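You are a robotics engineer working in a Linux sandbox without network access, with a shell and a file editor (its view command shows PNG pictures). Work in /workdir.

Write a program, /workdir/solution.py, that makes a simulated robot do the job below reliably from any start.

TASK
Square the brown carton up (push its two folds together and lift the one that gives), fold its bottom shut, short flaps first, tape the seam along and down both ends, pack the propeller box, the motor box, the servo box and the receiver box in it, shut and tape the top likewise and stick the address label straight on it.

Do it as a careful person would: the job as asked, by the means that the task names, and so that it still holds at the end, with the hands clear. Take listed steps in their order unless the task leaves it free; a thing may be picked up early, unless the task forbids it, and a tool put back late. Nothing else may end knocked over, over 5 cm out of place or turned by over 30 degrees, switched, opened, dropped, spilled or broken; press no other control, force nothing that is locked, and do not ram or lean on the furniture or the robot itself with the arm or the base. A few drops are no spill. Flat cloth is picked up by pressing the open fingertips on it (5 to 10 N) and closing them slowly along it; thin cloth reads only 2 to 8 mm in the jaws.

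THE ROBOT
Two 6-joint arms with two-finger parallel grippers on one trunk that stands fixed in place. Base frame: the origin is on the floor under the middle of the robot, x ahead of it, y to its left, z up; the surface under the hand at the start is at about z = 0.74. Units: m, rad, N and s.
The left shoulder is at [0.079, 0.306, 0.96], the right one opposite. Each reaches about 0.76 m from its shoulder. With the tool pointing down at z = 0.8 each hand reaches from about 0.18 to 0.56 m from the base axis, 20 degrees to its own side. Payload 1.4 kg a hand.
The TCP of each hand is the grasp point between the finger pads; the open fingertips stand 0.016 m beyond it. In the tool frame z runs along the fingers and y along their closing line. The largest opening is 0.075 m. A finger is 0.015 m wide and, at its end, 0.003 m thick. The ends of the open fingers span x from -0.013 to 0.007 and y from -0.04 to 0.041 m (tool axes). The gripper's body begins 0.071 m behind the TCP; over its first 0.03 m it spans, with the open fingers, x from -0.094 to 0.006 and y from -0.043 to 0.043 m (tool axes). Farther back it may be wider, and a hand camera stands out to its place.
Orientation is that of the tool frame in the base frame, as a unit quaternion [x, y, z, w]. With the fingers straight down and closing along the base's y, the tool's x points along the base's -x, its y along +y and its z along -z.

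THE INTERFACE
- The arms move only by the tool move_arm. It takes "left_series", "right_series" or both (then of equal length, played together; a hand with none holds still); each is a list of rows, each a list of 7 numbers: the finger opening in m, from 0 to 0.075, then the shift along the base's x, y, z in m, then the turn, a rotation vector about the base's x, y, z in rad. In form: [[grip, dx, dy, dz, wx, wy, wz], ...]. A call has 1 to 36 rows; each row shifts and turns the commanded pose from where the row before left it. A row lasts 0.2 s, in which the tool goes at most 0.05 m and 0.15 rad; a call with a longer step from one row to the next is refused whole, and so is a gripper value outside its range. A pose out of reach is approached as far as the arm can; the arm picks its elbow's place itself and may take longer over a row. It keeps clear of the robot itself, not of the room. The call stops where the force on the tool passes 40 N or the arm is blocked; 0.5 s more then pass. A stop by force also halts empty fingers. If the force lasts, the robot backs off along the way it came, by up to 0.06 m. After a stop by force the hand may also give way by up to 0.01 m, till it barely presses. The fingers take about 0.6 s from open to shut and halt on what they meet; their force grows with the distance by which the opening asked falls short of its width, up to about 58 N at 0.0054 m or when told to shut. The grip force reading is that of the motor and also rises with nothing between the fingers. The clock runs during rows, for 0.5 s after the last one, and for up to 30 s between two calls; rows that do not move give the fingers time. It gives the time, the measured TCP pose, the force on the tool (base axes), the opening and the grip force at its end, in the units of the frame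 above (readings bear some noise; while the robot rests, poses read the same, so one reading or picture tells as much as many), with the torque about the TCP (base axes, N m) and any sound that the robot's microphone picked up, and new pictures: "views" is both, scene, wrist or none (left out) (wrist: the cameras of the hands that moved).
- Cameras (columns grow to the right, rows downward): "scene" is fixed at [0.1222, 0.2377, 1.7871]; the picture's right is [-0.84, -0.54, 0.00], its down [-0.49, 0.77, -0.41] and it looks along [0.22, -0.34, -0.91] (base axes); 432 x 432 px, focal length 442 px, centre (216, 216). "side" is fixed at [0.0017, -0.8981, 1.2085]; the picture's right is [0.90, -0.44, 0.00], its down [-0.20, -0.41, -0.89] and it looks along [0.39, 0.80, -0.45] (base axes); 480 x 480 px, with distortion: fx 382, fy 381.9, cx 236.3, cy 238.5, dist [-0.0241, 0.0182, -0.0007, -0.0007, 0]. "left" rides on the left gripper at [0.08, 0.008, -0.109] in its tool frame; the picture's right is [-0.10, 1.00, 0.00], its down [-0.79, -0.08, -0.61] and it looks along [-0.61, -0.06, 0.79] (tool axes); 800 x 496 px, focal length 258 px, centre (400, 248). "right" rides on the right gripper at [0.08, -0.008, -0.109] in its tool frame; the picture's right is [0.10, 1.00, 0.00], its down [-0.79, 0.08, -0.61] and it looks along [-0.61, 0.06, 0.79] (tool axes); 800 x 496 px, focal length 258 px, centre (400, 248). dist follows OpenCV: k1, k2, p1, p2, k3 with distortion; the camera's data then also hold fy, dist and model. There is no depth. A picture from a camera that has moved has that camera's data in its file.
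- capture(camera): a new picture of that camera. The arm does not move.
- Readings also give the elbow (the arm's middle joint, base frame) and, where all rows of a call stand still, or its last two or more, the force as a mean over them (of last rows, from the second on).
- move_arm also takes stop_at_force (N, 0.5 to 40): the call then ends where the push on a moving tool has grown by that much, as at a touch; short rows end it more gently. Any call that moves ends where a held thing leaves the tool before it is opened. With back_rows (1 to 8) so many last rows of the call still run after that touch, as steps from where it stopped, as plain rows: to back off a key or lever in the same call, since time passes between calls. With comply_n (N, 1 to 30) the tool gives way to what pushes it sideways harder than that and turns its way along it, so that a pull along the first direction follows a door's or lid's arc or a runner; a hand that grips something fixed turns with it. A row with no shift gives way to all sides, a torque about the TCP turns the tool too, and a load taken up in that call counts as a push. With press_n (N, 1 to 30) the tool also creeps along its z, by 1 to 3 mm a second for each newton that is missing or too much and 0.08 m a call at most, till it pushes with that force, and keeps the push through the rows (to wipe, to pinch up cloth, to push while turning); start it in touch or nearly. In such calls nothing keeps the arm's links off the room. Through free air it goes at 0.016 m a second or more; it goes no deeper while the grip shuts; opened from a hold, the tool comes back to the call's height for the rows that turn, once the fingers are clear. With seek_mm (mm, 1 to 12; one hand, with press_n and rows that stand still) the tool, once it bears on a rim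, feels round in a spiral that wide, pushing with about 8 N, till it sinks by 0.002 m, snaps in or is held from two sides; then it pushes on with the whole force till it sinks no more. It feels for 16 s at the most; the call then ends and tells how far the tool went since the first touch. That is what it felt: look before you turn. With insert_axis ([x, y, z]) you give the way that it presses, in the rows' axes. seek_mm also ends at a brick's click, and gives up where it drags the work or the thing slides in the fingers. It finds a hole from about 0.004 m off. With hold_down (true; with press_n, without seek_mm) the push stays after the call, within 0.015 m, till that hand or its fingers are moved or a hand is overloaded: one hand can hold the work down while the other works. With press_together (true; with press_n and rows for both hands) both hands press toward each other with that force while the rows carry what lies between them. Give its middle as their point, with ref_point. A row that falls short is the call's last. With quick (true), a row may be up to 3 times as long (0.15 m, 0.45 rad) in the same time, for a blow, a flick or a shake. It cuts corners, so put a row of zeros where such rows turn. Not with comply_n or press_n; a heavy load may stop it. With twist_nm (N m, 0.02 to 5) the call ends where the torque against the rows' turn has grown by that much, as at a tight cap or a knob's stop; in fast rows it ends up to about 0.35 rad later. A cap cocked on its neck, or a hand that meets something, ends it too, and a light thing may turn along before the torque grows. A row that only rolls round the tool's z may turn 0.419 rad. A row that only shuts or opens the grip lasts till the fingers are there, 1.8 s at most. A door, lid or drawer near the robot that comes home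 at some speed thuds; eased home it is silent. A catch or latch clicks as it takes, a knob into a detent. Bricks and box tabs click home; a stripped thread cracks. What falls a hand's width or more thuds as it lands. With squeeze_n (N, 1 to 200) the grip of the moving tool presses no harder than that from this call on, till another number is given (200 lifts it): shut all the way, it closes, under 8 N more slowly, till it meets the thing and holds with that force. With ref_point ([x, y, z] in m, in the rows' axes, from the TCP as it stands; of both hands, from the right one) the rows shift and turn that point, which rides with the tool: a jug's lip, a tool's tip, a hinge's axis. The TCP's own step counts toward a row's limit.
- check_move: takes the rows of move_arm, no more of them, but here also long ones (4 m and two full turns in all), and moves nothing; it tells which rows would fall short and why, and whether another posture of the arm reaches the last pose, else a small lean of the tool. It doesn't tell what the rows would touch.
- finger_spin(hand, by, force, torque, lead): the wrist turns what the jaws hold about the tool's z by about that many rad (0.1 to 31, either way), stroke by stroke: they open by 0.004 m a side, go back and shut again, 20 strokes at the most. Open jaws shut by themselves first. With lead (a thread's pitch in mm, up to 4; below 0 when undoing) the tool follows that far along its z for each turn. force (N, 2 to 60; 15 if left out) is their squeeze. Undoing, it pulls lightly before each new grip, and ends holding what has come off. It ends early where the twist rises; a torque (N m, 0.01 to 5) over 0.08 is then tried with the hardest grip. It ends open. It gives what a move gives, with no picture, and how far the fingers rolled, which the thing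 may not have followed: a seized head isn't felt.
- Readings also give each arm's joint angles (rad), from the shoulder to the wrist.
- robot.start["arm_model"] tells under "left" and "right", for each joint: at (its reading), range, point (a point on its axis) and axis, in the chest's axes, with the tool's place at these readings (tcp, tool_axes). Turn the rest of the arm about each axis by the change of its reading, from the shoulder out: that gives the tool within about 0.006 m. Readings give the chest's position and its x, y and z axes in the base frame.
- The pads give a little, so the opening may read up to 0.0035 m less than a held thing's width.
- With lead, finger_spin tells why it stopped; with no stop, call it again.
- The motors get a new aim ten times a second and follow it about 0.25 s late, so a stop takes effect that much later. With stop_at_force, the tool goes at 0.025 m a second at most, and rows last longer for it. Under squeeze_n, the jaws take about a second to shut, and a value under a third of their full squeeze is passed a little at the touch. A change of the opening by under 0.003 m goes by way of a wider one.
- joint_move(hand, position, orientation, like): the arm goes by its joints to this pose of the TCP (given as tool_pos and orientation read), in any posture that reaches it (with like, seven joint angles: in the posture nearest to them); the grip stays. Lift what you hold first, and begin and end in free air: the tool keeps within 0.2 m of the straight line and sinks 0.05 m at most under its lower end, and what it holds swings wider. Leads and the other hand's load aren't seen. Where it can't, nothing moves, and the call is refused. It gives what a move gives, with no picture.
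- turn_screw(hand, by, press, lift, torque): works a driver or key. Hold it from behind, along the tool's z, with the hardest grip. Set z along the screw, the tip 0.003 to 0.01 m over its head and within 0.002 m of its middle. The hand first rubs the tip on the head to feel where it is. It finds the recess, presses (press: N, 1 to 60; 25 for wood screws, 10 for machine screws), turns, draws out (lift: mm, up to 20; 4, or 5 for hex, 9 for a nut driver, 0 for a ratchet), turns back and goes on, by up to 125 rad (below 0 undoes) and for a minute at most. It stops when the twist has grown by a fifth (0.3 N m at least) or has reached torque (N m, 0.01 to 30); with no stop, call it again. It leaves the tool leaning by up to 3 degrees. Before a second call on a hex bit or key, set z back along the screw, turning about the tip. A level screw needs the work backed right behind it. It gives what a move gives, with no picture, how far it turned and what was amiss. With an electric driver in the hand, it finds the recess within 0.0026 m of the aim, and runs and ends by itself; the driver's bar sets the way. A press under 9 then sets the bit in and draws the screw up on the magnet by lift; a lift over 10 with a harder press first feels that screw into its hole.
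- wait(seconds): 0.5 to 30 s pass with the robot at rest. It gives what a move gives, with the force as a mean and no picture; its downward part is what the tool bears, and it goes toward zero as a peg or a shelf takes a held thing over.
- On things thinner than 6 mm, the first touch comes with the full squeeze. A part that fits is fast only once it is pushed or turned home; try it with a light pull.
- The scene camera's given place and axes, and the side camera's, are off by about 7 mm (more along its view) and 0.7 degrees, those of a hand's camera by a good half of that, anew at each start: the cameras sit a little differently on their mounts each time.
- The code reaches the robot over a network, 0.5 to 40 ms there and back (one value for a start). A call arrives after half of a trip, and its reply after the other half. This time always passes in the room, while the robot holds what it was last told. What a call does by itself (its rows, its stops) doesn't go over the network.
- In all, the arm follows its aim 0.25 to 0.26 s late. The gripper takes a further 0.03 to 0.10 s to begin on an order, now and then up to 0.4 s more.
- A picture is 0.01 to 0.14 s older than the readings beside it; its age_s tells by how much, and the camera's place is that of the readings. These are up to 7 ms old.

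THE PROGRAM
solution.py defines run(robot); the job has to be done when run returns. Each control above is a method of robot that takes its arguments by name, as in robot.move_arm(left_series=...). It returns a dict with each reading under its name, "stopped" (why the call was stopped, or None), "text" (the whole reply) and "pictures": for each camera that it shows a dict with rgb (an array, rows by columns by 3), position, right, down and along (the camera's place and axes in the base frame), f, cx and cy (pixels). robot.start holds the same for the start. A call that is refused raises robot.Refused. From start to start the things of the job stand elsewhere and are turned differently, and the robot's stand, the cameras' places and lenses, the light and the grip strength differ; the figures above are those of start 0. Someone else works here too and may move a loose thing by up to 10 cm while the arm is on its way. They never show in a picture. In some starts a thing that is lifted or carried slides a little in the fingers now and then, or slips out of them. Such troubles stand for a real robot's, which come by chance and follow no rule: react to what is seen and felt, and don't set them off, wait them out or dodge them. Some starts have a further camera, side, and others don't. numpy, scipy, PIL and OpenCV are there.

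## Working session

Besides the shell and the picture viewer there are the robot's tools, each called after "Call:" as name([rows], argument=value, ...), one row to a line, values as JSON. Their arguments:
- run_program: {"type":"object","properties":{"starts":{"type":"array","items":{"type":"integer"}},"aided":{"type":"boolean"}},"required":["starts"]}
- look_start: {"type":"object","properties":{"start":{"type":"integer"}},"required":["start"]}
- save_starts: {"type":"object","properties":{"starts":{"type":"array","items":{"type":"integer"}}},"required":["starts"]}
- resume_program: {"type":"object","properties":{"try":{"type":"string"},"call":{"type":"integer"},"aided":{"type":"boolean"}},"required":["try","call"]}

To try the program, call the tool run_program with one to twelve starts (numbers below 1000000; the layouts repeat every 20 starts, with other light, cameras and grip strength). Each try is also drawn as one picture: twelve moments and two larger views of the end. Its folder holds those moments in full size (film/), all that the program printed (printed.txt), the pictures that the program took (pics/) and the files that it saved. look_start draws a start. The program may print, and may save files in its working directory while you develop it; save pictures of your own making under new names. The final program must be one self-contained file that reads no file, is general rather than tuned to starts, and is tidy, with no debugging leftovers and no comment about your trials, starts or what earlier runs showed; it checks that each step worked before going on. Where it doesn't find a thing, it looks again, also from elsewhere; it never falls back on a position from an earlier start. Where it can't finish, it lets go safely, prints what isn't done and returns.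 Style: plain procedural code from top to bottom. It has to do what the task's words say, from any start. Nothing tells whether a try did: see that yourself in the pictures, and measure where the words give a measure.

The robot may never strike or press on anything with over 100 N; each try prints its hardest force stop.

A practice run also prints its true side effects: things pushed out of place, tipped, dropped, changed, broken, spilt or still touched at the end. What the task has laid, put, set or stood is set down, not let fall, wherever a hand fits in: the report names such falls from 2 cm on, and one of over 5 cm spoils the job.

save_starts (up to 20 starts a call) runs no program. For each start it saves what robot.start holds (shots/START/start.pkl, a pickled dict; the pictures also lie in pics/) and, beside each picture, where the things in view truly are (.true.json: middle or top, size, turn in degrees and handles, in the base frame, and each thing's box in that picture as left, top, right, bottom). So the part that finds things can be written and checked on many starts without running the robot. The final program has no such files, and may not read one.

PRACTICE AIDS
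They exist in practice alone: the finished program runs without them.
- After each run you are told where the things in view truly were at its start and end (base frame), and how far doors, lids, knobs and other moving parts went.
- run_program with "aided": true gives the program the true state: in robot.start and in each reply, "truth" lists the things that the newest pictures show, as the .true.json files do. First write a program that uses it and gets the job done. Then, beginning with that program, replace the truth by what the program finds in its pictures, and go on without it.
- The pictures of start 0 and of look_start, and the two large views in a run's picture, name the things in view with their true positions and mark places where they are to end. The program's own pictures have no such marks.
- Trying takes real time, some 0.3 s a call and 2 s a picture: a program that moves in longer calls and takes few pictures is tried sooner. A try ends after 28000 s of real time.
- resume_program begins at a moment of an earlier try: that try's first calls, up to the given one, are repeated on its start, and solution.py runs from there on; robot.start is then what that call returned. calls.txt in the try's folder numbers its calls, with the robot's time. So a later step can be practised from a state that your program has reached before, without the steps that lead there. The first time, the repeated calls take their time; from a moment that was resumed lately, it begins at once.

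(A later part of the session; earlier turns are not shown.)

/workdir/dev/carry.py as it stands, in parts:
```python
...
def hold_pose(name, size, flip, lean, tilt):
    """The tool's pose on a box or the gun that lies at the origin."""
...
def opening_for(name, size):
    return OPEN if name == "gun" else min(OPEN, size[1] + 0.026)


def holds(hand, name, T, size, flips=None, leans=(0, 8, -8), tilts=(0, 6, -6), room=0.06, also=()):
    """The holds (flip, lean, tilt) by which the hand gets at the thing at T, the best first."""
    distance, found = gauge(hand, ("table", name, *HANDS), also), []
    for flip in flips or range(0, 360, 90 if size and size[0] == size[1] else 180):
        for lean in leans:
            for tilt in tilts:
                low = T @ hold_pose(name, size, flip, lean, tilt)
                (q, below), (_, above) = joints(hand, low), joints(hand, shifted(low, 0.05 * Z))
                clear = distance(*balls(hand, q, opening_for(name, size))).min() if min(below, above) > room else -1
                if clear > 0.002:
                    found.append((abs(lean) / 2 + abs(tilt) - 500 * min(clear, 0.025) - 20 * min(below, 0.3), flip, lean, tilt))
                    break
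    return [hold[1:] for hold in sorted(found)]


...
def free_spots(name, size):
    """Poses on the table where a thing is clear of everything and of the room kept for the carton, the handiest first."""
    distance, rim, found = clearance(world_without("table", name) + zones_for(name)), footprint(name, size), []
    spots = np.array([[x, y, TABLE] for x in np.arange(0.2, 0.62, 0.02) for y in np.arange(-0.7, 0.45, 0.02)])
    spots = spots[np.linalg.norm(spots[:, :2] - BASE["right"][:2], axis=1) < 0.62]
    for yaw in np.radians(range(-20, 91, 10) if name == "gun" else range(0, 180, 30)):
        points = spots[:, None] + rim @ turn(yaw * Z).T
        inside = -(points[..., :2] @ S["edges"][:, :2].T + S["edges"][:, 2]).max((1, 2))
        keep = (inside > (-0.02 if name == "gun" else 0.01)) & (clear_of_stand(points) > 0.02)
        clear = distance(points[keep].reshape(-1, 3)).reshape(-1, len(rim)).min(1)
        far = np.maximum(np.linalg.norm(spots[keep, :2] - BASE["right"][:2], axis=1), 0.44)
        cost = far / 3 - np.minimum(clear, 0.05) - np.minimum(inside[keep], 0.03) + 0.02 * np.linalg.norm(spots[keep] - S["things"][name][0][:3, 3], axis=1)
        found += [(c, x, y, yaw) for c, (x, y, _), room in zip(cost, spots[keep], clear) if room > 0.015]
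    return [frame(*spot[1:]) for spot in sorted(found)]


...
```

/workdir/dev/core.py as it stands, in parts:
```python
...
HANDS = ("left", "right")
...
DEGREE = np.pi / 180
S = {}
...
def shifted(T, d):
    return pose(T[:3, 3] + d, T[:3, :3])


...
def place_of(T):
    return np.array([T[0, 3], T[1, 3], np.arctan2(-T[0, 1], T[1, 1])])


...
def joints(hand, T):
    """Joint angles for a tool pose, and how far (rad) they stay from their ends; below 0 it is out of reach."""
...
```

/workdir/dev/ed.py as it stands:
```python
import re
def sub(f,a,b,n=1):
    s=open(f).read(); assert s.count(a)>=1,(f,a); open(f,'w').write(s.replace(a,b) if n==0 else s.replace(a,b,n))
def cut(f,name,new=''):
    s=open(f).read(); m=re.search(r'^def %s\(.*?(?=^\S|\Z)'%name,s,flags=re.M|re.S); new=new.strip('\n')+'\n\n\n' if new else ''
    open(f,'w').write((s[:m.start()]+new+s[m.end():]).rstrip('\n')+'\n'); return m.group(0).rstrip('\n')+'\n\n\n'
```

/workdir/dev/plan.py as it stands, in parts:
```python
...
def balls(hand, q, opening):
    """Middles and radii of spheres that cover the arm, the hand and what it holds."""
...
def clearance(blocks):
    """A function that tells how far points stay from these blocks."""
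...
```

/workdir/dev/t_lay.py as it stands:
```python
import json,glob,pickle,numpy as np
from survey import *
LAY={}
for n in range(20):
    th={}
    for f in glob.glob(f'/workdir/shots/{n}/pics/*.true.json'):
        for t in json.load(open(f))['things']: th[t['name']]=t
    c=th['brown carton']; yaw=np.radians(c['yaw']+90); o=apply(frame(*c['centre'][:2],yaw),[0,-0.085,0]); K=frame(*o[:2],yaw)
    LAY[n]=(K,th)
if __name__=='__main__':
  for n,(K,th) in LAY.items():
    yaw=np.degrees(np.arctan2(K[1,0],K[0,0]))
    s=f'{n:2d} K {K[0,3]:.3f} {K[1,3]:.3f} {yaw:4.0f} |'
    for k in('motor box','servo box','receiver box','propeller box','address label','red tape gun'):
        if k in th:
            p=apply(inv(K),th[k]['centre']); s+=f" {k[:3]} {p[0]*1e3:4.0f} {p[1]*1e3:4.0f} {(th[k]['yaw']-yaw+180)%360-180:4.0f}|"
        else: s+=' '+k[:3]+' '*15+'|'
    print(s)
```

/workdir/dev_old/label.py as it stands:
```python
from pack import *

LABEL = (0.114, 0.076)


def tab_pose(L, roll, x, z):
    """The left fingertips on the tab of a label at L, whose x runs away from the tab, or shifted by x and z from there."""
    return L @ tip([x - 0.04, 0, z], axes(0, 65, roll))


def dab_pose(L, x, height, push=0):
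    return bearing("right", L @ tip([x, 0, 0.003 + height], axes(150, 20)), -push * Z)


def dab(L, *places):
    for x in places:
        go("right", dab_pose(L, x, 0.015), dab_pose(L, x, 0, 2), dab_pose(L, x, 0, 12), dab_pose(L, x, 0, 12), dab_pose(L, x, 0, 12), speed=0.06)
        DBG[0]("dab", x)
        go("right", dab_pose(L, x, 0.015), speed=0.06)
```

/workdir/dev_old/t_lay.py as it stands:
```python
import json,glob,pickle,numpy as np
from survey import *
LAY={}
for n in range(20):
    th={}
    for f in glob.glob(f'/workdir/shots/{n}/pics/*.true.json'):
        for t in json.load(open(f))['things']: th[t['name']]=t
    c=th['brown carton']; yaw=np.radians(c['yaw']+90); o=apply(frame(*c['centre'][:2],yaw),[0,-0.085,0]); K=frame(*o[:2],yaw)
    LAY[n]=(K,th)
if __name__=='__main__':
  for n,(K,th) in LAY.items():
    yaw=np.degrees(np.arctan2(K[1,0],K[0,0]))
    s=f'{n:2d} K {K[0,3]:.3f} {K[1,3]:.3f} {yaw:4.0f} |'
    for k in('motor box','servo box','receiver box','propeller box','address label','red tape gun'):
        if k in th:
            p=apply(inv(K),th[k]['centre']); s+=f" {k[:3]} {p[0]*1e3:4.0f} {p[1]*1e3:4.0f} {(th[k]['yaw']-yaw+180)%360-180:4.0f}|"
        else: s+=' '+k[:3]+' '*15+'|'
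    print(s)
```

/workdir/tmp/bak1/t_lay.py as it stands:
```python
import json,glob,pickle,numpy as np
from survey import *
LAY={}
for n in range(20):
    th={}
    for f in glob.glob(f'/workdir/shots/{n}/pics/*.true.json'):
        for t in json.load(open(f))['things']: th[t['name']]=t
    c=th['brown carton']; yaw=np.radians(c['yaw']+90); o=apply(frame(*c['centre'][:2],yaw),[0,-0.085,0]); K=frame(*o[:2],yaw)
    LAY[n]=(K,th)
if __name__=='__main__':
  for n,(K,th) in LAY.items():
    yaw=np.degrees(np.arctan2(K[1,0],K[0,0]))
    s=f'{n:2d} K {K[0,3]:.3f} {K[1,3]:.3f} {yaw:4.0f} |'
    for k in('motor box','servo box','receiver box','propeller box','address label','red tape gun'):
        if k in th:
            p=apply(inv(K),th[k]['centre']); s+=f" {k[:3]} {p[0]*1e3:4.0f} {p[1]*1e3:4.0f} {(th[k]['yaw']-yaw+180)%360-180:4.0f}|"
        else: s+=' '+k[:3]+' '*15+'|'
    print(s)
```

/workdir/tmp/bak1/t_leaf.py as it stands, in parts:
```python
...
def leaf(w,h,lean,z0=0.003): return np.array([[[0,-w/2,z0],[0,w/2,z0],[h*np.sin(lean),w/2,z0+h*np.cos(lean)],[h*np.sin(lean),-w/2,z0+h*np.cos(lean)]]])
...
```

```bash
cd /workdir/dev; cat label.py main.py
```

```text
from pack import *

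PEEL = ((0.002, 0.012), (0.006, 0.025), (0.014, 0.045), (0.022, 0.065), (0.025, 0.085), (0, 0.11))


def tab_pose(L, R, x, z):
    """The left fingertips, with the axes R, on the tab of a label at L, or shifted by x and z from there."""
    return L @ tip([x - 0.04, 0, z], R)


def dab_pose(L, x, height, push=0):
    return bearing("right", L @ tip([x, 0, 0.003 + height], axes(150, 20)), -push * Z)


def dab(L, x):
    go("right", dab_pose(L, x, 0.015), dab_pose(L, x, 0, 2), *[dab_pose(L, x, 0, 12)] * 3, speed=0.06)


def label_place():
    """Where the label belongs: in the middle of the far top flap, along the seam."""
    F, top = carton_frame()
    return F @ pose([WIDE / 4 + 0.001, 0, top + BOARD], rot(Z, -90))


def tab_axes(L):
    """The left hand's axes, relative to the label at L, that suit both peeling it and laying it down."""
    def merit(skew, roll):
        poses = [joints("left", tab_pose(at, axes(skew, 65, roll), x, z)) for at in (L, label_place()) for x, z in ((-0.05, 0), (0, 0), *PEEL[-2:])]
        clear = min(gauge("left", ("label",))(*balls("left", q, 0.05)).min() for q, _ in poses[:4])
        return min(clear, 0.02) + 0.1 * min(0.15, *[room for _, room in poses]) - 0.0001 * abs(skew) + 0.00002 * roll

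    skew, roll = max(((skew, roll) for skew in range(-40, 41, 10) for roll in (90, -90)), key=lambda choice: merit(*choice))
    DBG[0]("pitch", (skew, roll))
    return axes(skew, 65, roll)


def peel():
    """Pinch the label's tab with the left hand and peel it off the feeder. Gives the hand's axes relative to it."""
    feeder = lambda: shifted(S["things"]["label"][0], (LABEL_HEIGHT - 0.003) * Z)
    find(["label"], S["things"]["label"][0][:2, 3])
    L = feeder()
    R = tab_axes(L)
    lead = hover("left", tab_pose(L, R, -0.045, 0), 0.05)
    DBG[0]("show", "at tab")
    require(spot("label", [look("scene"), look("left")], place_of(L), 0.04) and apart(L, feeder())[0] < 0.01, "the label has moved")
    go("left", shifted(tab_pose(L, R, -0.002, 0), lead), speed=0.05)
    lead = settle({"left": tab_pose(L, R, 0, 0)})["left"]
    go("left", aimed("left"), grip=0, squeeze_n=200)
    go("left", *[shifted(tab_pose(L, R, x, z), lead) for x, z in PEEL], speed=0.03)
    S["load"]["left"] = np.array([[0, 0, z, 0.04] for z in (0.04, 0.08)])
    DBG[0]("show", "peeled")
    return R


def lay_label(R):
    """Lower the label onto the carton, and press it down with the right hand while the left one lets go."""
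    L = label_place()
    lead = hover("left", tab_pose(L, R, 0.02, 0.075))
    check_unmoved()
    DBG[0]("show", "label above")
    for x, z in ((0.02, 0.055), (0.01, 0.04), (0.003, 0.022), (0, 0.01)):
        go("left", shifted(tab_pose(L, R, x, z), lead), speed=0.03)
        lead = settle({"left": tab_pose(L, R, x, z)})["left"]
    S["load"]["left"] = NO_LOAD
    travel("right", dab_pose(L, 0.043, 0.03), 0)
    dab(L, 0.043)
    go("right", dab_pose(L, 0.043, 0.015), speed=0.06)
    dab(L, 0.014)
    go("left", shifted(tab_pose(L, R, 0, 0.016), lead), aimed("left"), grip=0.014)
    go("left", shifted(tab_pose(L, R, -0.02, 0.018), lead), speed=0.03)
    go("left", shifted(tab_pose(L, R, -0.06, 0.04), lead), speed=0.05)
    park("left")
    for last, x in ((0.014, -0.014), (-0.014, -0.043)):
        go("right", dab_pose(L, last, 0.015), speed=0.06)
        dab(L, x)
    go("right", dab_pose(L, -0.043, 0.04), speed=0.06)


def label_on_carton():
    """How far the label is turned from straight on the carton's top, in degrees, or None if it is not there."""
    views, L = see_carton(), label_place()
    faces = label_faces() + (L[2, 3] - TABLE) * Z
    place = match(views, "white", faces, place_of(L), 0.08, place_of(L)[2] + np.radians(np.arange(-45, 46, 5)))[0]
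    place, share, _ = fit_shape(views, "white", lambda x: apply(frame(*x), faces), place, [0.02, 0.02, 0.3])
    DBG[0]("label", place - place_of(L), share)
    return np.degrees(place[2] - place_of(L)[2]) if share > 0.5 else None


def stick_label():
    lay_label(peel())
    turned = label_on_carton()
    require(turned is not None and abs(turned) < 10, "the label is not straight on the carton")
from label import *


def patch(place, half_x, half_y):
    return block(frame(*place), (-half_x, -half_y, 0), (half_x, half_y, 0.1))


def along(place, y):
    return place_of(frame(*place) @ pose(y * Y))


def plan_work():
    """Choose where the flat carton is opened, where it then lies, where it is stood up and where it is worked on."""
    (x, y, yaw), first = S["carton"][:3], S["first"]
    opened = np.array([x, y, yaw])
    if carton_faces(S["carton"])[..., 0].min() < 0.175:
        opened[[0, 2]] = max(x, 0.355), np.clip(yaw, -8 * DEGREE, 3 * DEGREE)
    work = np.array([np.clip(0.375, first[0] - 0.04, first[0] + 0.085), -0.15, 30 * DEGREE])
    S["places"] = dict(opened=opened, lying=along(opened, WIDE / 2 - np.clip(y + 0.22, 0.05, 0.17)), work=work,
                       stood=np.array([work[0] + 0.008, -0.15, 3 * DEGREE]), tipped=np.array([work[0] + 0.01, -0.18, 8 * DEGREE]))


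def keep_free(opening):
    """Note the room that the carton and the hands need, with or without what opening it takes."""
    at = S["places"]
    S["zones"] = [patch(at["work"], 0.09, END + 0.01)]
    if not upright():
        S["zones"] += [patch(at["tipped"], 0.136, END), patch((at["tipped"] + at["work"]) / 2, 0.11, END), patch(along(at["tipped"], 0.15), 0.06, 0.03)]
    if opening:
        S["zones"] += [patch(place, 0.136, END) for place in (at["lying"], (at["lying"] + at["stood"]) / 2)] + [patch(at["stood"], 0.1, END)]
        S["zones"] += [patch(at["opened"], 0.136, 0.195)] * int(needs_drag())
        for flat in (frame(*S["carton"][:3]), frame(*at["opened"])):
            S["zones"] += [block(flat, (-0.02, 0.2, 0), (0.04, 0.24, 0.1)), block(flat, (-0.01, -0.265, 0), (0.09, -0.2, 0.1))]


def needs_drag():
    return shear() > 80 and carton_faces(S["carton"])[..., 0].min() < 0.175


def upright():
    return not lying() and S["carton"][8] > 0.8


def make_room(opening):
    """Move the loose things out of the room kept for the carton, and from where the carton would shut the right hand out."""
    keep_free(opening)
    for name in ("gun", *BOXES):
        if name not in S["packed"] and name != holding("right"):
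            T, size = where(name)
            clear = clearance(zones_for(name))(apply(T, footprint(name, size))).min()
            DBG[0]("room", name, clear)
            if clear < 0.006 or (opening and name in BOXES and T[1, 3] < -0.08 and not ready_holds(name, T, size, True)):
                move(name, False)


def look_round():
    S["first"] = place = survey()
    K = frame(*place)
    S["carton"] = np.r_[place, 88 * DEGREE, np.zeros(8), 1]
    expect()
    for names, near in ((["gun"], (0.05, -0.32, 0)), (["propeller box"], (0.19, 0, 0)), (["motor box", "servo box", "receiver box", "label"], (0.02, 0.34, 0))):
        find(names, apply(K, near))
    del S["world"]["unseen"]
    plan_work()


def square_up():
    if shear() > 80:
        plan_work()
    if needs_drag():
        make_room(True)
        drag(S["places"]["opened"])
    if shear() > 30:
        make_room(True)
        S["tries"] += 1
        open_up(np.clip(-apply(inv(bed()), frame(*S["places"]["lying"])[:3, 3])[1], 0, 0.17), (0.0045, 0.006, 0.008)[S["tries"] % 3])
    if 6 < shear() <= 30:
        bend_again()
    require(abs(shear()) < 9, "the carton does not stay square")


def off_spot():
    off = S["carton"][:3] - S["places"]["work"]
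    return np.hypot(*off[:2]) > 0.035 or abs(off[2]) > 9 * DEGREE


def to_work_spot():
    """Bring the standing carton to where both hands get at it."""
    if off_spot():
        make_room(False)
        if np.abs(flaps()[2:]).max() < 25:
            set_square(S["places"]["work"])
        else:
            clamp_and_carry(S["places"]["work"], False)
        require(not off_spot(), "the carton is not where it is worked on")


def stand_up():
    if lying():
        clamp_and_carry(S["places"]["stood"], True)
    require(not lying(), "the carton does not stand")
    to_work_spot()


def short_flaps():
    if flaps()[2:].min() < 35:
        to_work_spot()
        fold_short(*(((100, 135), (60, 80)) if upright() else ((150, 150), (88, 88))))
    require(flaps()[2:].min() > 35, "a short flap still stands up")


def long_flaps():
    if flaps()[:2].min() < 35:
        to_work_spot()
        fold_long(upright())
    require(flaps()[:2].min() > 35 and flaps()[2:].min() > 60, "the long flaps do not lie over the short ones")


def tape():
    side = "top" if upright() else "bottom"
    if flaps().min() < 85 or holding("right") or not taped():
        to_work_spot()
        make_room(False)
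        tape_seam()
    S["taped"].append(side)


def turn_over():
    make_room(False)
    if not lying() and not upright():
        clamp_and_carry(S["places"]["tipped"], True)
    if lying():
        clamp_and_carry(S["places"]["work"] + (0.012, 0, 0), True)
    require(upright(), "the carton does not stand on its bottom")


def pack_boxes():
    for name in BOXES:
        if name not in S["packed"]:
            to_work_spot()
            keep_free(False)
            pack(name)


def back_off():
    """Get both hands clear of whatever they touch."""
    for hand in HANDS:
        S["sent"][hand] = as_read(hand)
        T = measured(hand)
        try:
            if not holding(hand):
                go(hand, T, T, T, grip=min(OPEN, gap(hand) + 0.015))
            go(hand, shifted(T, 0.06 * unit(1.5 * Z - T[:3, 2])), speed=0.06)
            park(hand)
        except Trouble as trouble:
            print(f"While backing off: {trouble}")


def attempt(step, tries):
    """Try a step till it has worked, looking at the carton anew after each failure."""
    for k in range(tries):
        try:
            if k and "places" in S:
                see_carton()
            step()
            return True
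        except (Trouble, S["robot"].Refused) as trouble:
            print(f"Trouble: {trouble}")
            DBG[0]("trouble")
            back_off()
    return False


def let_go():
    for hand in HANDS:
        if holding(hand):
            put_away(hand)
    park(*HANDS)


STEPS = (("find the things", look_round, 3), ("square the carton up", square_up, 5), ("stand it up", stand_up, 3),
         ("fold the bottom's short flaps", short_flaps, 3), ("fold the bottom's long flaps", long_flaps, 3), ("tape the bottom", tape, 3),
         ("turn the carton over", turn_over, 3), ("pack the boxes", pack_boxes, 8), ("fold the top's short flaps", short_flaps, 3),
         ("fold the top's long flaps", long_flaps, 3), ("tape the top", tape, 3), ("stick the label on", stick_label, 3))


def run(robot):
    begin(robot)
    furnish()
    S.update(packed=[], taped=[], tries=0)
    for k, (_, step, tries) in enumerate(STEPS):
        if not attempt(step, tries):
            print("Not done:", ", ".join(what for what, _, _ in STEPS[k:]))
            break
    attempt(let_go, 2)
```

```bash
cd /workdir/dev; cat wrap.py dry.py t_map.py build.py
```

```text
# ---- development wrapper ----
import pickle, time, sys, glob, traceback
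np.set_printoptions(precision=3, suppress=True, linewidth=220)
RESUME=None; LAST=99; EXTRA=None
KNOWN=('stops so far','left_','right_','chest','truth','pictures','text','stopped','taken','left joints allow','right joints allow')
SKIP=('run','attempt','play','go','go_both','<lambda>','<genexpr>','<dictcomp>','<listcomp>','g','caller','dbg','look','pause')
TRUE={}
def caller(n=2): return '<'.join([f.name for f in traceback.extract_stack() if f.name not in SKIP][::-1][:n])
class Logged:
    def __init__(s, robot):
        s.r=robot; s.out=open('log.txt','w',buffering=1); s.std=sys.stdout; sys.stdout=s.out; s.start=robot.start; s.Refused=robot.Refused; s.n=0; s.t0=time.time()
    def keep(s,name,kw,r):
        e={k:v for k,v in r.items() if k!='pictures'}
        e['pictures']={c:{k:v for k,v in p.items() if k!='rgb'} for c,p in r.get('pictures',{}).items()}
        if 'truth' in r: TRUE.update({t['name']:dict(t,call=s.n) for t in r['truth']})
        with open('log.pkl','ab') as f: pickle.dump((s.n,name,kw,e,{k:v for k,v in S.items() if k not in('robot','reading')}),f)
        for c,p in r.get('pictures',{}).items(): cv2.imwrite(f'p{s.n:03d}_{c}.png',p['rgb'][...,::-1],[cv2.IMWRITE_PNG_COMPRESSION,1])
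    def __getattr__(s,name):
        f=getattr(s.r,name)
        def g(**kw):
            r=f(**kw); s.n+=1; s.keep(name,kw,r)
            if name=='capture': print(f'#{s.n} pic {kw["camera"]} {caller(1)}'); return r
            extra={k:v for k,v in r.items() if not (k=='t' or k.startswith(KNOWN))}
            out=f"#{s.n} t={r.get('t'):.0f} {caller()} "
            for h in HANDS:
                if h+'_series' in kw:
                    T=truly(h,as_read(h,r),S['error'][h]); A=aimed(h)
                    out+=f"{h[0].upper()} e={','.join('%.0f'%v for v in (T[:3,3]-A[:3,3])*1000)} a={np.degrees(apart(A,T)[1]):.0f} F={','.join('%.0f'%v for v in r[h+'_force'])} g={r[h+'_finger_gap']*1e3:.1f} "
            if r.get('stopped'): out+=' STOP '+str(r['stopped']).replace('the force on the tool ','').replace('stopped in ','').split(';')[0][:90]
            if extra: out+=' !'+str(list(extra.values()))[:200]
            print(out)
            return r
        return g
def true_carton(recent=4):
    T={k[13:]:t for k,t in TRUE.items() if k.startswith('brown carton') and t['call']>=S['robot'].n-recent}
    if not T: return ''
    out=''
    if '' in T and 'back wall' in T:
        f,b=np.array(T['']['centre']),np.array(T['back wall']['centre']); m=(f+b)/2; out+=f"mid {m[0]:.3f} {m[1]:.3f} {m[2]-TABLE:.3f} "
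    if '' in T: out+=f"yaw {T['']['yaw']:.0f} tilt {T[''].get('tilt',0):.0f} "
    return out+' '.join(sorted(''.join(w[0] for w in k.split()[:2]).upper()+'=%.0f'%t['now'] for k,t in T.items() if 'now' in t and (abs(t['now'])>=1.5 if 'flap' in k else k=='left wall')))
def state(x): return f"{x[0]:.3f} {x[1]:.3f} yaw {np.degrees(x[2]):.1f} sh {np.degrees(x[3]):.0f} up {np.degrees(x[4:8]).round().astype(int)} lo {np.degrees(x[8:12]).round().astype(int)} {'L' if x[12]>.5 else ''}"
def dbg(tag,*a):
    if tag=='carton': print('  > carton',state(a[0]) if a[0] is not None else None,'share %.2f'%a[1],'| TRUE',true_carton())
    elif tag=='guess': print('    guess',state(a[0]),'->',state(a[1]),'%.2f'%a[2])
    elif tag=='spot':
        t=TRUE.get({'label':'address label','gun':'red tape gun'}.get(a[0],a[0])); e=''
        if t:
            per={'label':180,'gun':360,'motor box':90}.get(a[0],180)
            e=f"| err {np.round((a[1][:2]-t['centre'][:2])*1e3)} {(np.degrees(a[1][2])-t['yaw']-90*(a[0]=='label')+per/2)%per-per/2:.0f} z {t['centre'][2]-TABLE:.3f} age {S['robot'].n-t['call']}"
        print('  > spot',a[0],a[1],'%.2f %.2f'%a[2:4],a[4],e)
    elif tag=='show':
        for c in ('scene','side'):
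            if c in S['mount']: S['robot'].capture(camera=c)
        print('  > show',a[0],true_carton(2))
    elif tag=='trouble':
        print('  > TROUBLE',sys.exc_info()[1],'@','<'.join([f.name for f in traceback.extract_tb(sys.exc_info()[2])][::-1][:6])); dbg('show','trouble')
        print(f'call {S["robot"].n} trouble:',str(sys.exc_info()[1])[:90],'@','<'.join([f.name for f in traceback.extract_tb(sys.exc_info()[2]) if f.name not in SKIP+('require',)][::-1][:3]),file=S['robot'].std)
    else: print('  >',tag,*[np.round(v,4) if isinstance(v,(float,np.floating)) else str(v).replace('\n','') for v in a])
def run(robot):
    L=Logged(robot); DBG[0]=dbg; first=0
    try:
        if RESUME:
            with open(glob.glob(f'/workdir/runs/{RESUME[0]}*')[0]+'/log.pkl','rb') as f:
                while True:
                    e=pickle.load(f)
                    if e[0]==RESUME[1]: break
            S.update(e[4]); S.update(robot=L,reading=robot.start); L.n=RESUME[1]; first=S['step']
        else:
            begin(L); furnish(); S.update(packed=[], taped=[], tries=0, step=0)
        L.keep('start',{},robot.start)
        if EXTRA: return EXTRA()
        for k,(what,step,tries) in enumerate(STEPS):
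            if first<=k<=LAST:
                S['step']=k; pause(0.5); print(f'== MARK {k} {what}: call {L.n} t={S["reading"]["t"]:.0f} wall {time.time()-L.t0:.0f} cpu {time.process_time():.0f}')
                if not attempt(step,tries):
                    print('NOT DONE',k,what,file=L.std); break
        attempt(let_go,2); dbg('show','end')
        print('end: call',L.n,'t',S['reading']['t'],'wall %.0f'%(time.time()-L.t0),true_carton(),file=L.std)
    except Exception:
        print(traceback.format_exc()); print(traceback.format_exc()[-900:],file=L.std)
"""dry.py LAYOUT...: the whole job against a robot that tracks perfectly, with faked vision."""
import sys,os,time,pickle,traceback
sys.path.insert(0,'/workdir/dev')
import numpy as np, build
from t_lay import LAY
np.set_printoptions(precision=3,suppress=True,linewidth=200)
LEAF=pickle.load(open('/workdir/tmp/leaf.pkl','rb'))
VERB=os.environ.get('V')
def dry(n,seed=0):
    G={}; exec(compile(build.joined(True),'lib','exec'),G); globals().update({k:v for k,v in G.items() if not k.startswith('__')})
    K,th=LAY[n]; rng=np.random.default_rng(n+100*seed); true={}
    for name in BOXES: t=th[name]; true[name]=frame(*t['centre'][:2],np.radians(t['yaw']))
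    t=th['address label']; true['label']=frame(*t['centre'][:2],np.radians(t['yaw']+90))
    t=th.get('red tape gun'); true['gun']=frame(*t['centre'][:2],np.radians(t['yaw'])) if t and not seed else K@frame(rng.uniform(-0.03,0.05),rng.uniform(-0.34,-0.275),np.radians(rng.uniform(-16,10)),0)
    start=pickle.load(open(f'/workdir/shots/{n}/start.pkl','rb')); notes={}; out=[]
    def where_():
        return '<'.join([f.name for f in traceback.extract_stack() if f.filename=='lib' and f.name not in('run','attempt','play','go','go_both','<lambda>','<genexpr>','<dictcomp>','<listcomp>')][::-1][:3])
    class Fake:
        Refused=KeyboardInterrupt
        def __init__(s): s.start=start; s.r={k:v for k,v in start.items() if k!='pictures'}; s.r.update(stopped=None,text=''); s.T={h:as_read(h,start) for h in HANDS}; s.calls=0
        def move_arm(s,**kw):
            w=where_(); s.calls+=1
            for i in range(max(len(kw.get(h+'_series',[])) for h in HANDS)):
                B={}
                for h in HANDS:
                    if h+'_series' in kw:
                        row=kw[h+'_series'][i]; s.T[h]=pose(s.T[h][:3,3]+row[1:4],turn(row[4:])@s.T[h][:3,:3]); g=row[0]
                        if g<0.005 and h in S['held']: g=s.r[h+'_finger_gap']
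                        elif g<0.005 and w.startswith('take'):
                            name=sys._getframe(3).f_locals['name']; g=BOXES[name][1][1] if name in BOXES else 0.022
                        elif g<0.005: g=0.002
                        s.r[h+'_finger_gap']=g
                    q,room=joints(h,s.T[h]); B[h]=P,r=balls(h,q,s.r[h+'_finger_gap'])
                    if h+'_series' not in kw: continue
                    def low(k,v): notes[(w,h[0],k)]=min(notes.get((w,h[0],k),1),v)
                    if room<0.02: low('J%d'%np.minimum(q-LIMITS[:,0],LIMITS[:,1]-q).argmin(),room)
                    for name,bl in S['world'].items():
                        if name=='carton' and not any(k in w.split('<')[0] for k in('travel','take','release','put','peel')) or name in BOXES and w.startswith(('take','settle<take','put')) or name=='gun' and w.startswith(('take','settle<take','put')) or name=='label' and 'peel' in w: continue
                        d=clearance(bl)(P)-r
                        if name=='table':
                            d[len(d)-11-len(S['load'][h]):-11]=1
                            if 'fold' in w or 'drag' in w or 'bend_over' in w: d[[0,1,12,13]]=1
                        if d.min()<(0.004 if name!='carton' else -0.003): low(name,d.min())
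                d=(np.linalg.norm(B['left'][0][:,None]-B['right'][0],axis=2)-B['left'][1][:,None]-B['right'][1]).min()
                if d<0.004: notes[(w,'b','arms')]=min(notes.get((w,'b','arms'),1),d)
            for h in HANDS:
                s.r[h+'_tool_pos']=list(s.T[h][:3,3]); s.r[h+'_orientation']=list(Rotation.from_matrix(s.T[h][:3,:3]).as_quat())
            s.r['t']+=0.5+0.2*(i+1); return dict(s.r)
        def wait(s,seconds): s.r['t']+=seconds; return dict(s.r)
    def survey():
        go_both([parking("left")],[parking("right")],{h:OPEN for h in HANDS})
        S['edges']=np.vstack([ConvexHull(apply(frame(*LEAF[n][:2],-13*DEGREE),[[x,y,0] for x in(-0.467,0.15) for y in(-0.45,0.47)])[:,:2]).equations,[1,0,-0.71]]); S['world']['unseen']=[block(np.eye(4),(0,-2,TABLE),(2,2,TABLE+0.085))]; S['world']['leaflet']=[block(frame(*LEAF[n])@pose(0*X,rot(Y,30)),(-0.005,-0.215,0),(0.2,0.215,0.305))]; return place_of(K)
    def spot(name,views,near,span):
        if name in S['things']: true[name]=S['things'][name][0]
        note(name,true[name],BOXES[name][1] if name in BOXES else None); return True
    def fit_carton(views,x,search): return x,1,0
    real=G['require']
    def require(c,m):
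        if 'roller' not in m and 'fold does' not in m: real(c,m)
    def dbg(*a):
        if a[0]=='pitch': out.append(str(a[1]).replace(' ',''))
        if a[0]=='move': out.append(f'{a[1][:3]}:{a[2][0]}{a[3]}->{np.round(a[4][:2]*1e3).astype(int)}{np.degrees(a[4][2]):.0f}')
        if a[0]=='trouble' and os.environ.get('STOP'):
            pickle.dump({k:v for k,v in S.items() if k!='robot'},open('/workdir/tmp/S.pkl','wb')); tb=sys.exc_info()[2]
            while tb.tb_next:
                tb=tb.tb_next; print(tb.tb_frame.f_code.co_name,tb.tb_lineno,{k:v for k,v in tb.tb_frame.f_locals.items() if k in('hand','name','hold','T','q','room','grip','goal')})
            print(*out,sys.exc_info()[1]); os._exit(0)
        if a[0]=='trouble': out.append('TROUBLE '+traceback.format_exc().strip().splitlines()[-1]+' @'+'<'.join([f.name for f in traceback.extract_tb(sys.exc_info()[2])][::-1][:5]))
        if a[0]=='carton':
            for name,(T,size) in S['things'].items():
                if name in S['world']:
                    d=clearance(S['world']['carton'])(apply(T,footprint(name,size))).min()
                    if d<0.008: notes[(where_(),'c',name)]=d
            d=clearance(S['world']['stand']+S['world']['leaflet'])(carton_faces(S['carton']).reshape(-1,3)).min()
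            if d<0.015 and shear()<80: notes[(where_(),'c','room')]=d
    put0=G['release']
    def stowed(name): return name not in S['world'] and name not in [v[0] for v in S['held'].values()]
    G.update(survey=survey,spot=spot,look=lambda *a:None,fit_carton=fit_carton,check_unmoved=lambda:0,require=require,taped=lambda:flaps().min()>85,in_carton=stowed,label_on_carton=lambda:0,print=lambda *a:0)
    DBG[0]=dbg; t0=time.time(); F=Fake(); G['run'](F)
    print(f'== {n} t={F.r["t"]:.0f} calls={F.calls} cpu={time.time()-t0:.0f}',*out,flush=True)
    return notes
if __name__=='__main__':
    allnotes={}
    for a in sys.argv[1:]:
        try:
            for k,v in dry(int(a)%20,int(a)//20).items(): allnotes.setdefault(k,[]).append((a,v))
        except Exception: print(a,traceback.format_exc()[-500:]); break
    for k,v in allnotes.items(): print(*k,' '.join(f'{a}:{x*(100 if k[2][0]=="J" else 1000):.0f}' for a,x in v))
import sys,pickle
from main import *
from t_lay import LAY
from data import save,tile
LEAF=pickle.load(open('/workdir/tmp/leaf.pkl','rb'))
def px(p): p=np.asarray(p); return np.c_[(0.5-p[:,1])*400,(0.85-p[:,0])*400].astype(np.int32)
def drawmap(tag=''):
    im=np.full((320,520,3),255,np.uint8)
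    from scipy.spatial import HalfspaceIntersection as HI
    P=HI(S['edges'],S['first'][:2]).intersections; cv2.fillConvexPoly(im,cv2.convexHull(px(P)),(220,220,220))
    col={'gun':(255,120,0),'propeller box':(220,200,0),'motor box':(255,0,0),'servo box':(0,0,255),'receiver box':(0,160,0),'label':(0,0,0),'stand':(90,90,90),'leaflet':(255,0,255),'carton':(150,100,50)}
    for b in corners_of(S['zones']): cv2.polylines(im,[cv2.convexHull(px(b))],True,(0,200,200))
    for n,bl in S['world'].items():
        if n in col:
            for b in corners_of(bl): cv2.polylines(im,[cv2.convexHull(px(b))],True,col[n],2 if n!='carton' else 1)
    for h in HANDS: cv2.circle(im,tuple(px([BASE[h]])[0].tolist()),int(0.5*400),(180,180,255))
    cv2.putText(im,tag,(5,20),0,0.7,(0,0,0)); return im
if __name__=='__main__':
  ims=[]
  for n in map(int,sys.argv[1:]):
    K,th=LAY[n]; rng=np.random.default_rng(n); furnish(); S.update(things={},guesses=[],taped=[],first=place_of(K))
    for name in BOXES: t=th[name]; note(name,frame(*t['centre'][:2],np.radians(t['yaw'])),BOXES[name][1])
    t=th['address label']; note('label',frame(*t['centre'][:2],np.radians(t['yaw']+90)))
    t=th.get('red tape gun'); note('gun',frame(*t['centre'][:2],np.radians(t['yaw'])) if t else K@frame(rng.uniform(-0.03,0.05),rng.uniform(-0.34,-0.275),np.radians(rng.uniform(-16,10)),0))
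    S['edges']=np.vstack([ConvexHull(apply(frame(*LEAF[n][:2],-13*DEGREE),[[x,y,0] for x in(-0.467,0.15) for y in(-0.45,0.47)])[:,:2]).equations,[1,0,-0.71]])
    S['world']['leaflet']=[block(frame(*LEAF[n])@pose(0*X,rot(Y,30)),(-0.005,-0.215,0),(0.0,0.215,0.305))]
    S['carton']=np.r_[place_of(K),88*DEGREE,np.zeros(8),1]; expect(); plan_work(); keep_free(True); ims.append(drawmap(str(n)))
  save(tile(ims,3,520))
"""build.py [final | dev [RUN CALL [extra.py]]]: join the library into /workdir/solution.py."""
import sys,re
D='/workdir/dev/'
PARTS=[('core','Geometry and the arms'),('cam','Cameras'),('body',None),('motion','Moving'),('plan','Finding a free way'),('fit','Fitting outlines to pictures'),
       ('survey','Calibrating on the flat carton'),('see','Finding the things'),('carry','Picking up and putting down'),('handle','Opening and turning the carton'),
       ('flaps','Folding the flaps'),('tape','Taping'),('pack','Packing'),('label','The label'),('main','The job')]
def joined(debug):
    out=''
    for name,title in PARTS:
        s=open(D+name+'.py').read()
        s=re.sub(r'^from (%s) import \*\n'%'|'.join(p[0] for p in PARTS),'',s,flags=re.M).strip('\n')
        if not debug: s=re.sub(r'^ *DBG.*\n?','',s+'\n',flags=re.M).rstrip('\n')
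        out+=('\n\n\n' if out else '')+(f'# {title}\n\n' if title and out else '')+s
    return out+'\n'
if __name__=='__main__':
    if sys.argv[1]=='final': s=joined(False)
    else:
        s=joined(True)+'\n\n'+open(D+'wrap.py').read()
        if len(sys.argv)>2: s+=f'\nRESUME=({sys.argv[2]!r},{int(sys.argv[3])})\n' if sys.argv[2]!='-' else ''
        if len(sys.argv)>4: s+='\n'+open(sys.argv[4]).read()
    compile(s,'solution','exec'); open('/workdir/solution.py','w').write(s); print(len(s.splitlines()),'lines')
```

```bash
cd /workdir/dev; python3 - <<'E'
import pickle,numpy as np
from t_lay import LAY
from main import *
L=pickle.load(open('/workdir/tmp/leaf.pkl','rb'))
for n in range(20):
    K,th=LAY[n]; p=place_of(K); t=th.get('red tape gun')
    print(n,np.round(p[:2],3),round(np.degrees(p[2])),'leaf',np.round(L[n][:2],3),round(np.degrees(L[n][2])),'gun',t and np.round(t['centre'][:2],3),t and t['yaw'],'prop',np.round(th['propeller box']['centre'][:2],3))
E
python3 t_map.py 1 11 12 15 16 5; ls -t ../tmp/*.png | head -2
```

```text
0 [ 0.332 -0.271] -13 leaf [ 0.604 -0.353] -13 gun None None prop [ 0.527 -0.315]
1 [ 0.332 -0.071] -13 leaf [ 0.613 -0.127] -12 gun [ 0.29  -0.411] -3.0 prop [ 0.527 -0.115]
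2 [ 0.382 -0.121] -13 leaf [ 0.659 -0.182] -13 gun None None prop [ 0.577 -0.165]
3 [ 0.439 -0.17 ] -19 leaf [ 0.701 -0.208] -10 gun None None prop [ 0.627 -0.215]
4 [ 0.297 -0.222] -8 leaf [ 0.607 -0.282] -12 gun None None prop [ 0.517 -0.166]
5 [ 0.336 -0.197] -1 leaf [ 0.632 -0.252] -13 gun None None prop [ 0.527 -0.215]
6 [ 0.453 -0.179] -9 leaf [ 0.716 -0.203] -14 gun [ 0.411 -0.451] -25.0 prop [ 0.627 -0.215]
7 [ 0.332 -0.171] -13 leaf [ 0.602 -0.229] -13 gun None None prop [ 0.527 -0.215]
8 [ 0.338 -0.14 ] -9 leaf [ 0.593 -0.185] -11 gun None None prop [ 0.506 -0.287]
9 [ 0.332 -0.221] -13 leaf [ 0.594 -0.268] -12 gun None None prop [ 0.527 -0.265]
10 [ 0.396 -0.18 ] -18 leaf [ 0.647 -0.232] -12 gun [ 0.351 -0.465] -16.0 prop [ 0.577 -0.215]
11 [ 0.308 -0.128] -17 leaf [ 0.58 -0.17] -14 gun None None prop [ 0.477 -0.165]
12 [ 0.458 -0.183] -12 leaf [ 0.712 -0.237] -12 gun None None prop [ 0.627 -0.215]
13 [ 0.341 -0.18 ] -18 leaf [ 0.654 -0.217] -12 gun None None prop [ 0.525 -0.266]
14 [ 0.363 -0.288] -5 leaf [ 0.606 -0.317] -13 gun None None prop [ 0.527 -0.315]
15 [ 0.363 -0.05 ] -3 leaf [ 0.641 -0.119] -10 gun [ 0.319 -0.345] -7.0 prop [ 0.571 -0.143]
16 [ 0.257 -0.232] -3 leaf [ 0.552 -0.277] -13 gun None None prop [ 0.445 -0.3  ]
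17 [ 0.382 -0.221] -13 leaf [ 0.659 -0.281] -14 gun None None prop [ 0.577 -0.265]
18 [ 0.317 -0.201] 5 leaf [ 0.59 -0.22] -13 gun [ 0.337 -0.476] 3.0 prop [ 0.51  -0.138]
19 [ 0.382 -0.221] -13 leaf [ 0.657 -0.282] -13 gun None None prop [ 0.577 -0.265]
../tmp/m.png
../tmp/m1.png
```

View /workdir/tmp/m.png

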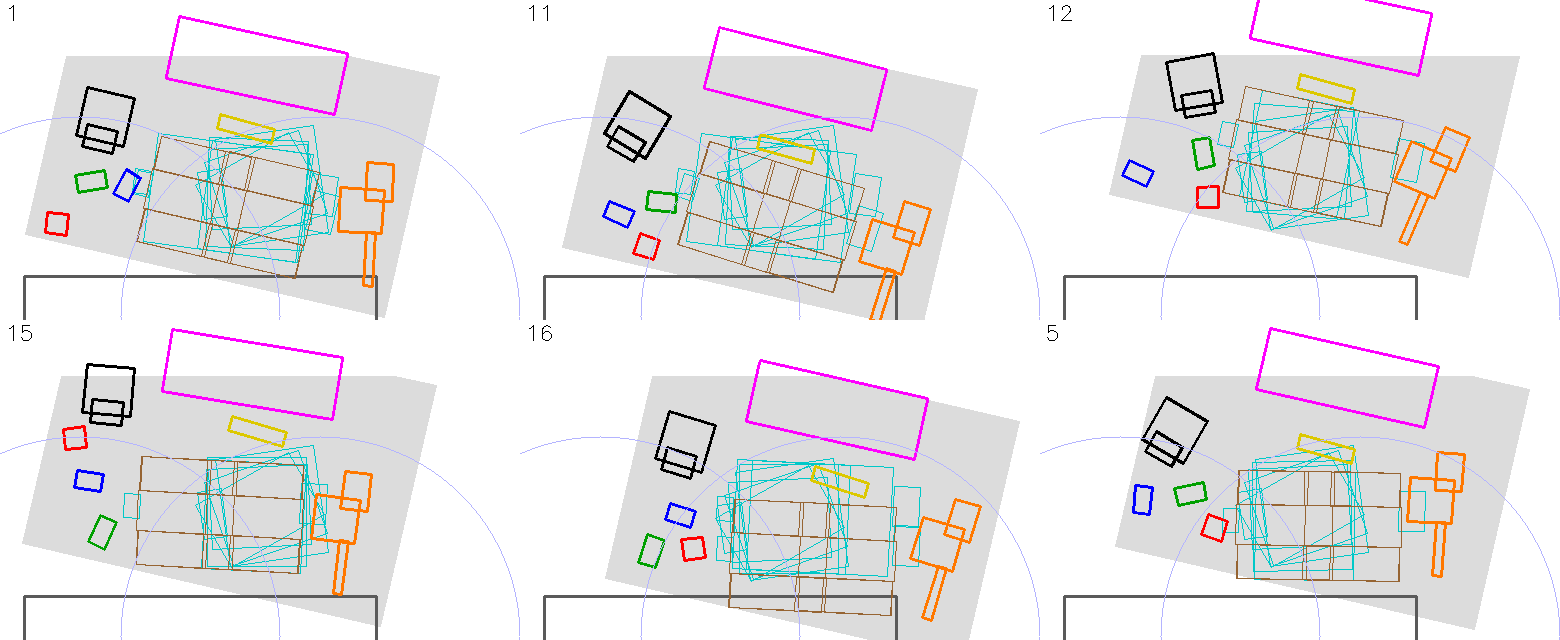

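```bash
cd /workdir/dev; python3 - <<'E'
from ed import *
sub('main.py','''    work = np.array([np.clip(0.375, first[0] - 0.04, first[0] + 0.085), -0.15, 30 * DEGREE])''','''    work = np.array([np.clip(0.39, first[0] - 0.05, first[0] + 0.125), np.clip(first[1] + 0.02, -0.15, -0.115), 30 * DEGREE])''')
sub('main.py','''stood=np.array([work[0] + 0.008, -0.15, 3 * DEGREE]), tipped=np.array([work[0] + 0.01, -0.18, 8 * DEGREE]))''','''stood=work + (0, 0, -27 * DEGREE), tipped=work + (0, -0.03, -22 * DEGREE))''')
sub('carry.py','''np.arange(-0.7, 0.45, 0.02)])''','''np.arange(-0.7, -0.25 if name == "gun" else 0.45, 0.02)])''')
E
STOP=1 python3 dry.py 12 | tail -12; python3 - <<'E'
import pickle
from main import *
S.update(pickle.load(open('/workdir/tmp/S.pkl','rb')))
name='propeller box'; T,size=S['things'][name]; print(place_of(T))
for hand in HANDS:
  for flip in (0,180):
    for lean in (0,10,-10,20,-20):
      for tilt in (0,8,-8,16,-16,24,-24,32,-32):
        low=T@hold_pose(name,size,flip,lean,tilt); (q,below),(_,above)=joints(hand,low),joints(hand,shifted(low,0.05*Z))
        if min(below,above)>0.0:
            P,r=balls(hand,q,opening_for(name,size))
            print(hand,flip,lean,tilt,round(below,2),round(above,2),{k:round(float((clearance(b)(P)-r).min())*1e3) for k,b in S['world'].items() if k not in (name,'table') and (clearance(b)(P)-r).min()<0.01})
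E
```

```text
[ 0.627      -0.215      -1.83259571]
right 0 0 24 0.36 0.27 {'carton': 2}
right 0 0 32 0.74 0.67 {'carton': 1}
right 0 10 16 0.26 0.15 {'carton': -1}
right 0 10 24 0.68 0.59 {'carton': 2}
right 0 10 32 0.92 0.92 {'carton': 1}
right 0 -10 32 0.36 0.29 {'carton': 0}
right 0 20 16 0.52 0.42 {'carton': -1}
right 0 20 24 0.89 0.84 {'carton': 2}
right 0 20 32 0.87 0.87 {'carton': 2}
right 180 0 -16 0.13 0.13 {'carton': -1}
right 180 0 -24 0.14 0.14 {'carton': 2}
right 180 0 -32 0.14 0.14 {'carton': 1}
right 180 10 -16 0.07 0.07 {'carton': -1}
right 180 10 -24 0.06 0.06 {'carton': 1}
right 180 10 -32 0.07 0.07 {'carton': 1}
right 180 -10 -8 0.19 0.17 {'carton': -3}
right 180 -10 -16 0.19 0.19 {'carton': -1}
right 180 -10 -24 0.19 0.19 {'carton': 1}
right 180 -10 -32 0.2 0.2 {'carton': 0}
right 180 -20 -8 0.23 0.23 {'carton': -3}
right 180 -20 -16 0.23 0.23 {'carton': -1}
right 180 -20 -24 0.23 0.23 {'carton': 0}
right 180 -20 -32 0.25 0.25 {'carton': 0}
```

```bash
cd /workdir/dev; python3 - <<'E'
from ed import *
sub('carry.py','if clear > 0.002:','if clear > -0.001:')
sub('dry.py','print(*out,sys.exc_info()[1]); os._exit(0)','print(*out,sys.exc_info()[1],flush=True); os._exit(0)')
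E
timeout 570 ./D "12 1 15" "11 16 5"
```

```text
== 12 t=888 calls=374 cpu=49 gun:r(180, 0, 0)->[ 300 -520]10 pro:r(0, 0, 24)->[ 560 -540]90 [24,0] ser:l(0, 0, 0)->[360 120]90 rec:r(0, 20, -8)->[ 300 -300]120 (-30,-90)
== 1 t=952 calls=410 cpu=43 gun:r(180, -20, 0)->[ 460 -440]-10 pro:r(0, 10, 0)->[ 220 -380]90 ser:l(180, 0, 0)->[300 200]-0 [0,-12] [12,0] gun:r(180, 0, 0)->[ 380 -420]30 mot:l(0, 0, 0)->[ 240 -220]30 rec:l(0, 0, 0)->[260 100]30 (20,90)
== 15 t=958 calls=403 cpu=62 gun:r(180, -10, 0)->[ 460 -440]-10 pro:r(0, 20, 0)->[ 220 -380]90 [0,0] gun:r(180, 0, 0)->[ 420 -400]40 mot:l(90, 0, 0)->[ 240 -220]30 ser:l(0, 10, 0)->[ 220 -180]90 rec:l(0, 10, 0)->[ 220 -180]90 (0,90)
== 11 t=86 calls=53 cpu=8 TROUBLE Trouble: there is no place to put the gun @plan_move<move<make_room<square_up<attempt TROUBLE Trouble: there is no place to put the gun @plan_move<move<make_room<square_up<attempt TROUBLE Trouble: there is no place to put the gun @plan_move<move<make_room<square_up<attempt TROUBLE Trouble: there is no place to put the gun @plan_move<move<make_room<square_up<attempt TROUBLE Trouble: t
== 16 t=879 calls=363 cpu=39 gun:r(180, 0, 0)->[ 280 -600]-0 pro:r(0, 10, 0)->[ 460 -540]-0 [-6,0] [0,0] (0,90)
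== 5 t=923 calls=384 cpu=39 gun:r(180, 0, 0)->[ 280 -560]-0 pro:r(0, 0, 0)->[ 500 -460]60 mot:l(180, 0, 0)->[300 120]-0 [0,0] ser:l(180, 10, 0)->[300  80]30 rec:l(0, 0, 0)->[300  80]30 (0,90)
carry<clamp_and_carry<stand_up l label 12:2
clamp_and_carry<stand_up l label 12:1
let_up<tape_off<tape_seam b arms 12:-16 1:-17 15:-17
let_up<tape_off<tape_seam b arms 16:-17 5:-17
press_down<tape_off<tape_seam b arms 12:-15 1:-13 15:-13
press_down<tape_off<tape_seam b arms 16:-12 5:-12
push_folds<drag<square_up r stand 16:1
release<stow<pack r carton 12:-5 1:-5 15:-5
release<stow<pack r carton 5:-5
roll<tape_off<tape_seam b arms 12:-18 1:-17 15:-17
roll<tape_off<tape_seam b arms 16:-18 5:-18
roll<tape_on<tape_seam r leaflet 16:-1
take<fetch<stow r leaflet 16:4
take<move<make_room r stand 1:-2
take<move<make_room r table 12:4
travel<hover<press_down b arms 12:-11 1:-11 15:-11
travel<hover<press_down b arms 16:-11 5:-11
travel<tape_on<tape_seam r leaflet 16:-5
```

```bash
cd /workdir/dev; cat data2.py; ls ../runs | tail -5; ./G 067_start2 325 345
```

```text
"""Replay logged pictures as views, with the calibration that the run had at its end (or at that call)."""
from data import *
from survey import *
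def replay(run,cams=None,lo=0,hi=10**9,final=False):
    d,L=loadlog(run); last=None
    for k,name,kw,e,st in L:
        if 'left_tool_pos' in e: last=e
        if not lo<=k<=hi: continue
        for c,p in e['pictures'].items():
            if cams and c not in cams: continue
            im=cv2.imread(f'{d}/p{k:03d}_{c}.png')
            if im is None: continue
            S.update(load={h:NO_LOAD for h in HANDS}); S.update(L[-1][4] if final else st); S['reading']=last
            v=seen(c,dict(p,rgb=im[...,::-1].copy())); v['k']=k; v['truth']={t['name']:t for t in e.get('truth',[])}
            yield v
def start_view(i,c='scene'):
    d,T=shot(i)
    class R: start=d
    begin(R); v=seen(c,d['pictures'][c]); v['truth']=T; return v
def outline(v,faces,s=2,crop=None,col=(0,255,0),img=None):
    img=big(v,s) if img is None else img
    picks,p,n=rim_samples(v,v['T'],faces,v['hidden'],3)
    for q in p: cv2.circle(img,tuple((((q+0.5)*s-0.5)*16).astype(int)),10,col,-1,cv2.LINE_AA,4)
    if crop and len(p):
        lo=np.maximum((p.min(0)-crop)*s,0).astype(int); hi=((p.max(0)+crop)*s).astype(int); img=img[lo[1]:hi[1],lo[0]:hi[0]]
    return img
066_start2
067_start18
067_start2
067_start5
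067_start6
#325 t=584 settle<hover R e=-11,-3,-9 a=4 F=1,-3,-6 g=21.9 
#326 t=586 release<put R e=-1,-1,-1 a=1 F=-1,1,0 g=21.9 
#327 t=586 settle<release R e=3,-2,1 a=1 F=1,0,-0 g=21.9 
#328 t=587 settle<release R e=4,-4,2 a=2 F=1,0,1 g=21.9 
#329 t=588 settle<release R e=5,-5,2 a=2 F=1,0,1 g=21.9 
#330 t=589 release<put R e=5,-5,4 a=2 F=-2,2,13 g=21.9 
#331 t=590 release<put R e=1,-3,-0 a=1 F=0,-2,0 g=51.9 
#332 t=592 put<put_away R e=1,-5,-2 a=1 F=-1,0,-1 g=51.9 
#333 t=595 travel<see_carton L e=-5,4,-2 a=2 F=-1,0,-2 g=0.2 
#334 t=599 travel<see_carton R e=2,-5,-5 a=2 F=1,0,-1 g=51.9 
#337 t=603 travel<park L e=1,2,0 a=1 F=2,2,1 g=0.2 
#338 t=606 travel<park R e=-0,3,-2 a=3 F=-1,2,-1 g=51.9 
    guess 0.375 -0.155 yaw 32.6 sh -2 up [90 90 90 90] lo [ 0  1  2 -1]  -> 0.384 -0.169 yaw 34.2 sh -2 up [90 90 90 90] lo [ 0  0  2 -2]  0.77
    guess 0.375 -0.155 yaw 32.6 sh -2 up [54 53 89 85] lo [ 0  1  2 -1]  -> 0.384 -0.169 yaw 34.2 sh -2 up [81 38 89 81] lo [-1 -1  2 -2]  0.57
  > carton 0.384 -0.169 yaw 34.2 sh -2 up [90 90 90 90] lo [ 0  0  2 -2]  share 0.77 | TRUE mid 0.383 -0.168 0.136 yaw -56 tilt 90 BB=90 FB=90 LB=92 LW=88 RB=91
  > taped [0. 0. 1.] 1.0
  > taped [-0.563  0.827  0.   ] 0.25
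Trouble: the tape does not cover the seam and both ends
  > TROUBLE the tape does not cover the seam and both ends @ require<tape_seam<tape<attempt
  > show trouble yaw -56 tilt 90 BB=90 FB=90 LB=92 RB=91
#342 t=608 back_off<<module> L e=-1,-0,-0 a=0 F=-0,-1,-1 g=15.0 
#343 t=610 back_off<<module> L e=1,1,-1 a=1 F=-1,-0,-1 g=15.0 
#344 t=610 travel<park L e=-8,-4,1 a=2 F=2,2,1 g=15.0 
#345 t=612 back_off<<module> R e=-0,-0,0 a=0 F=2,0,-0 g=67.0 
```

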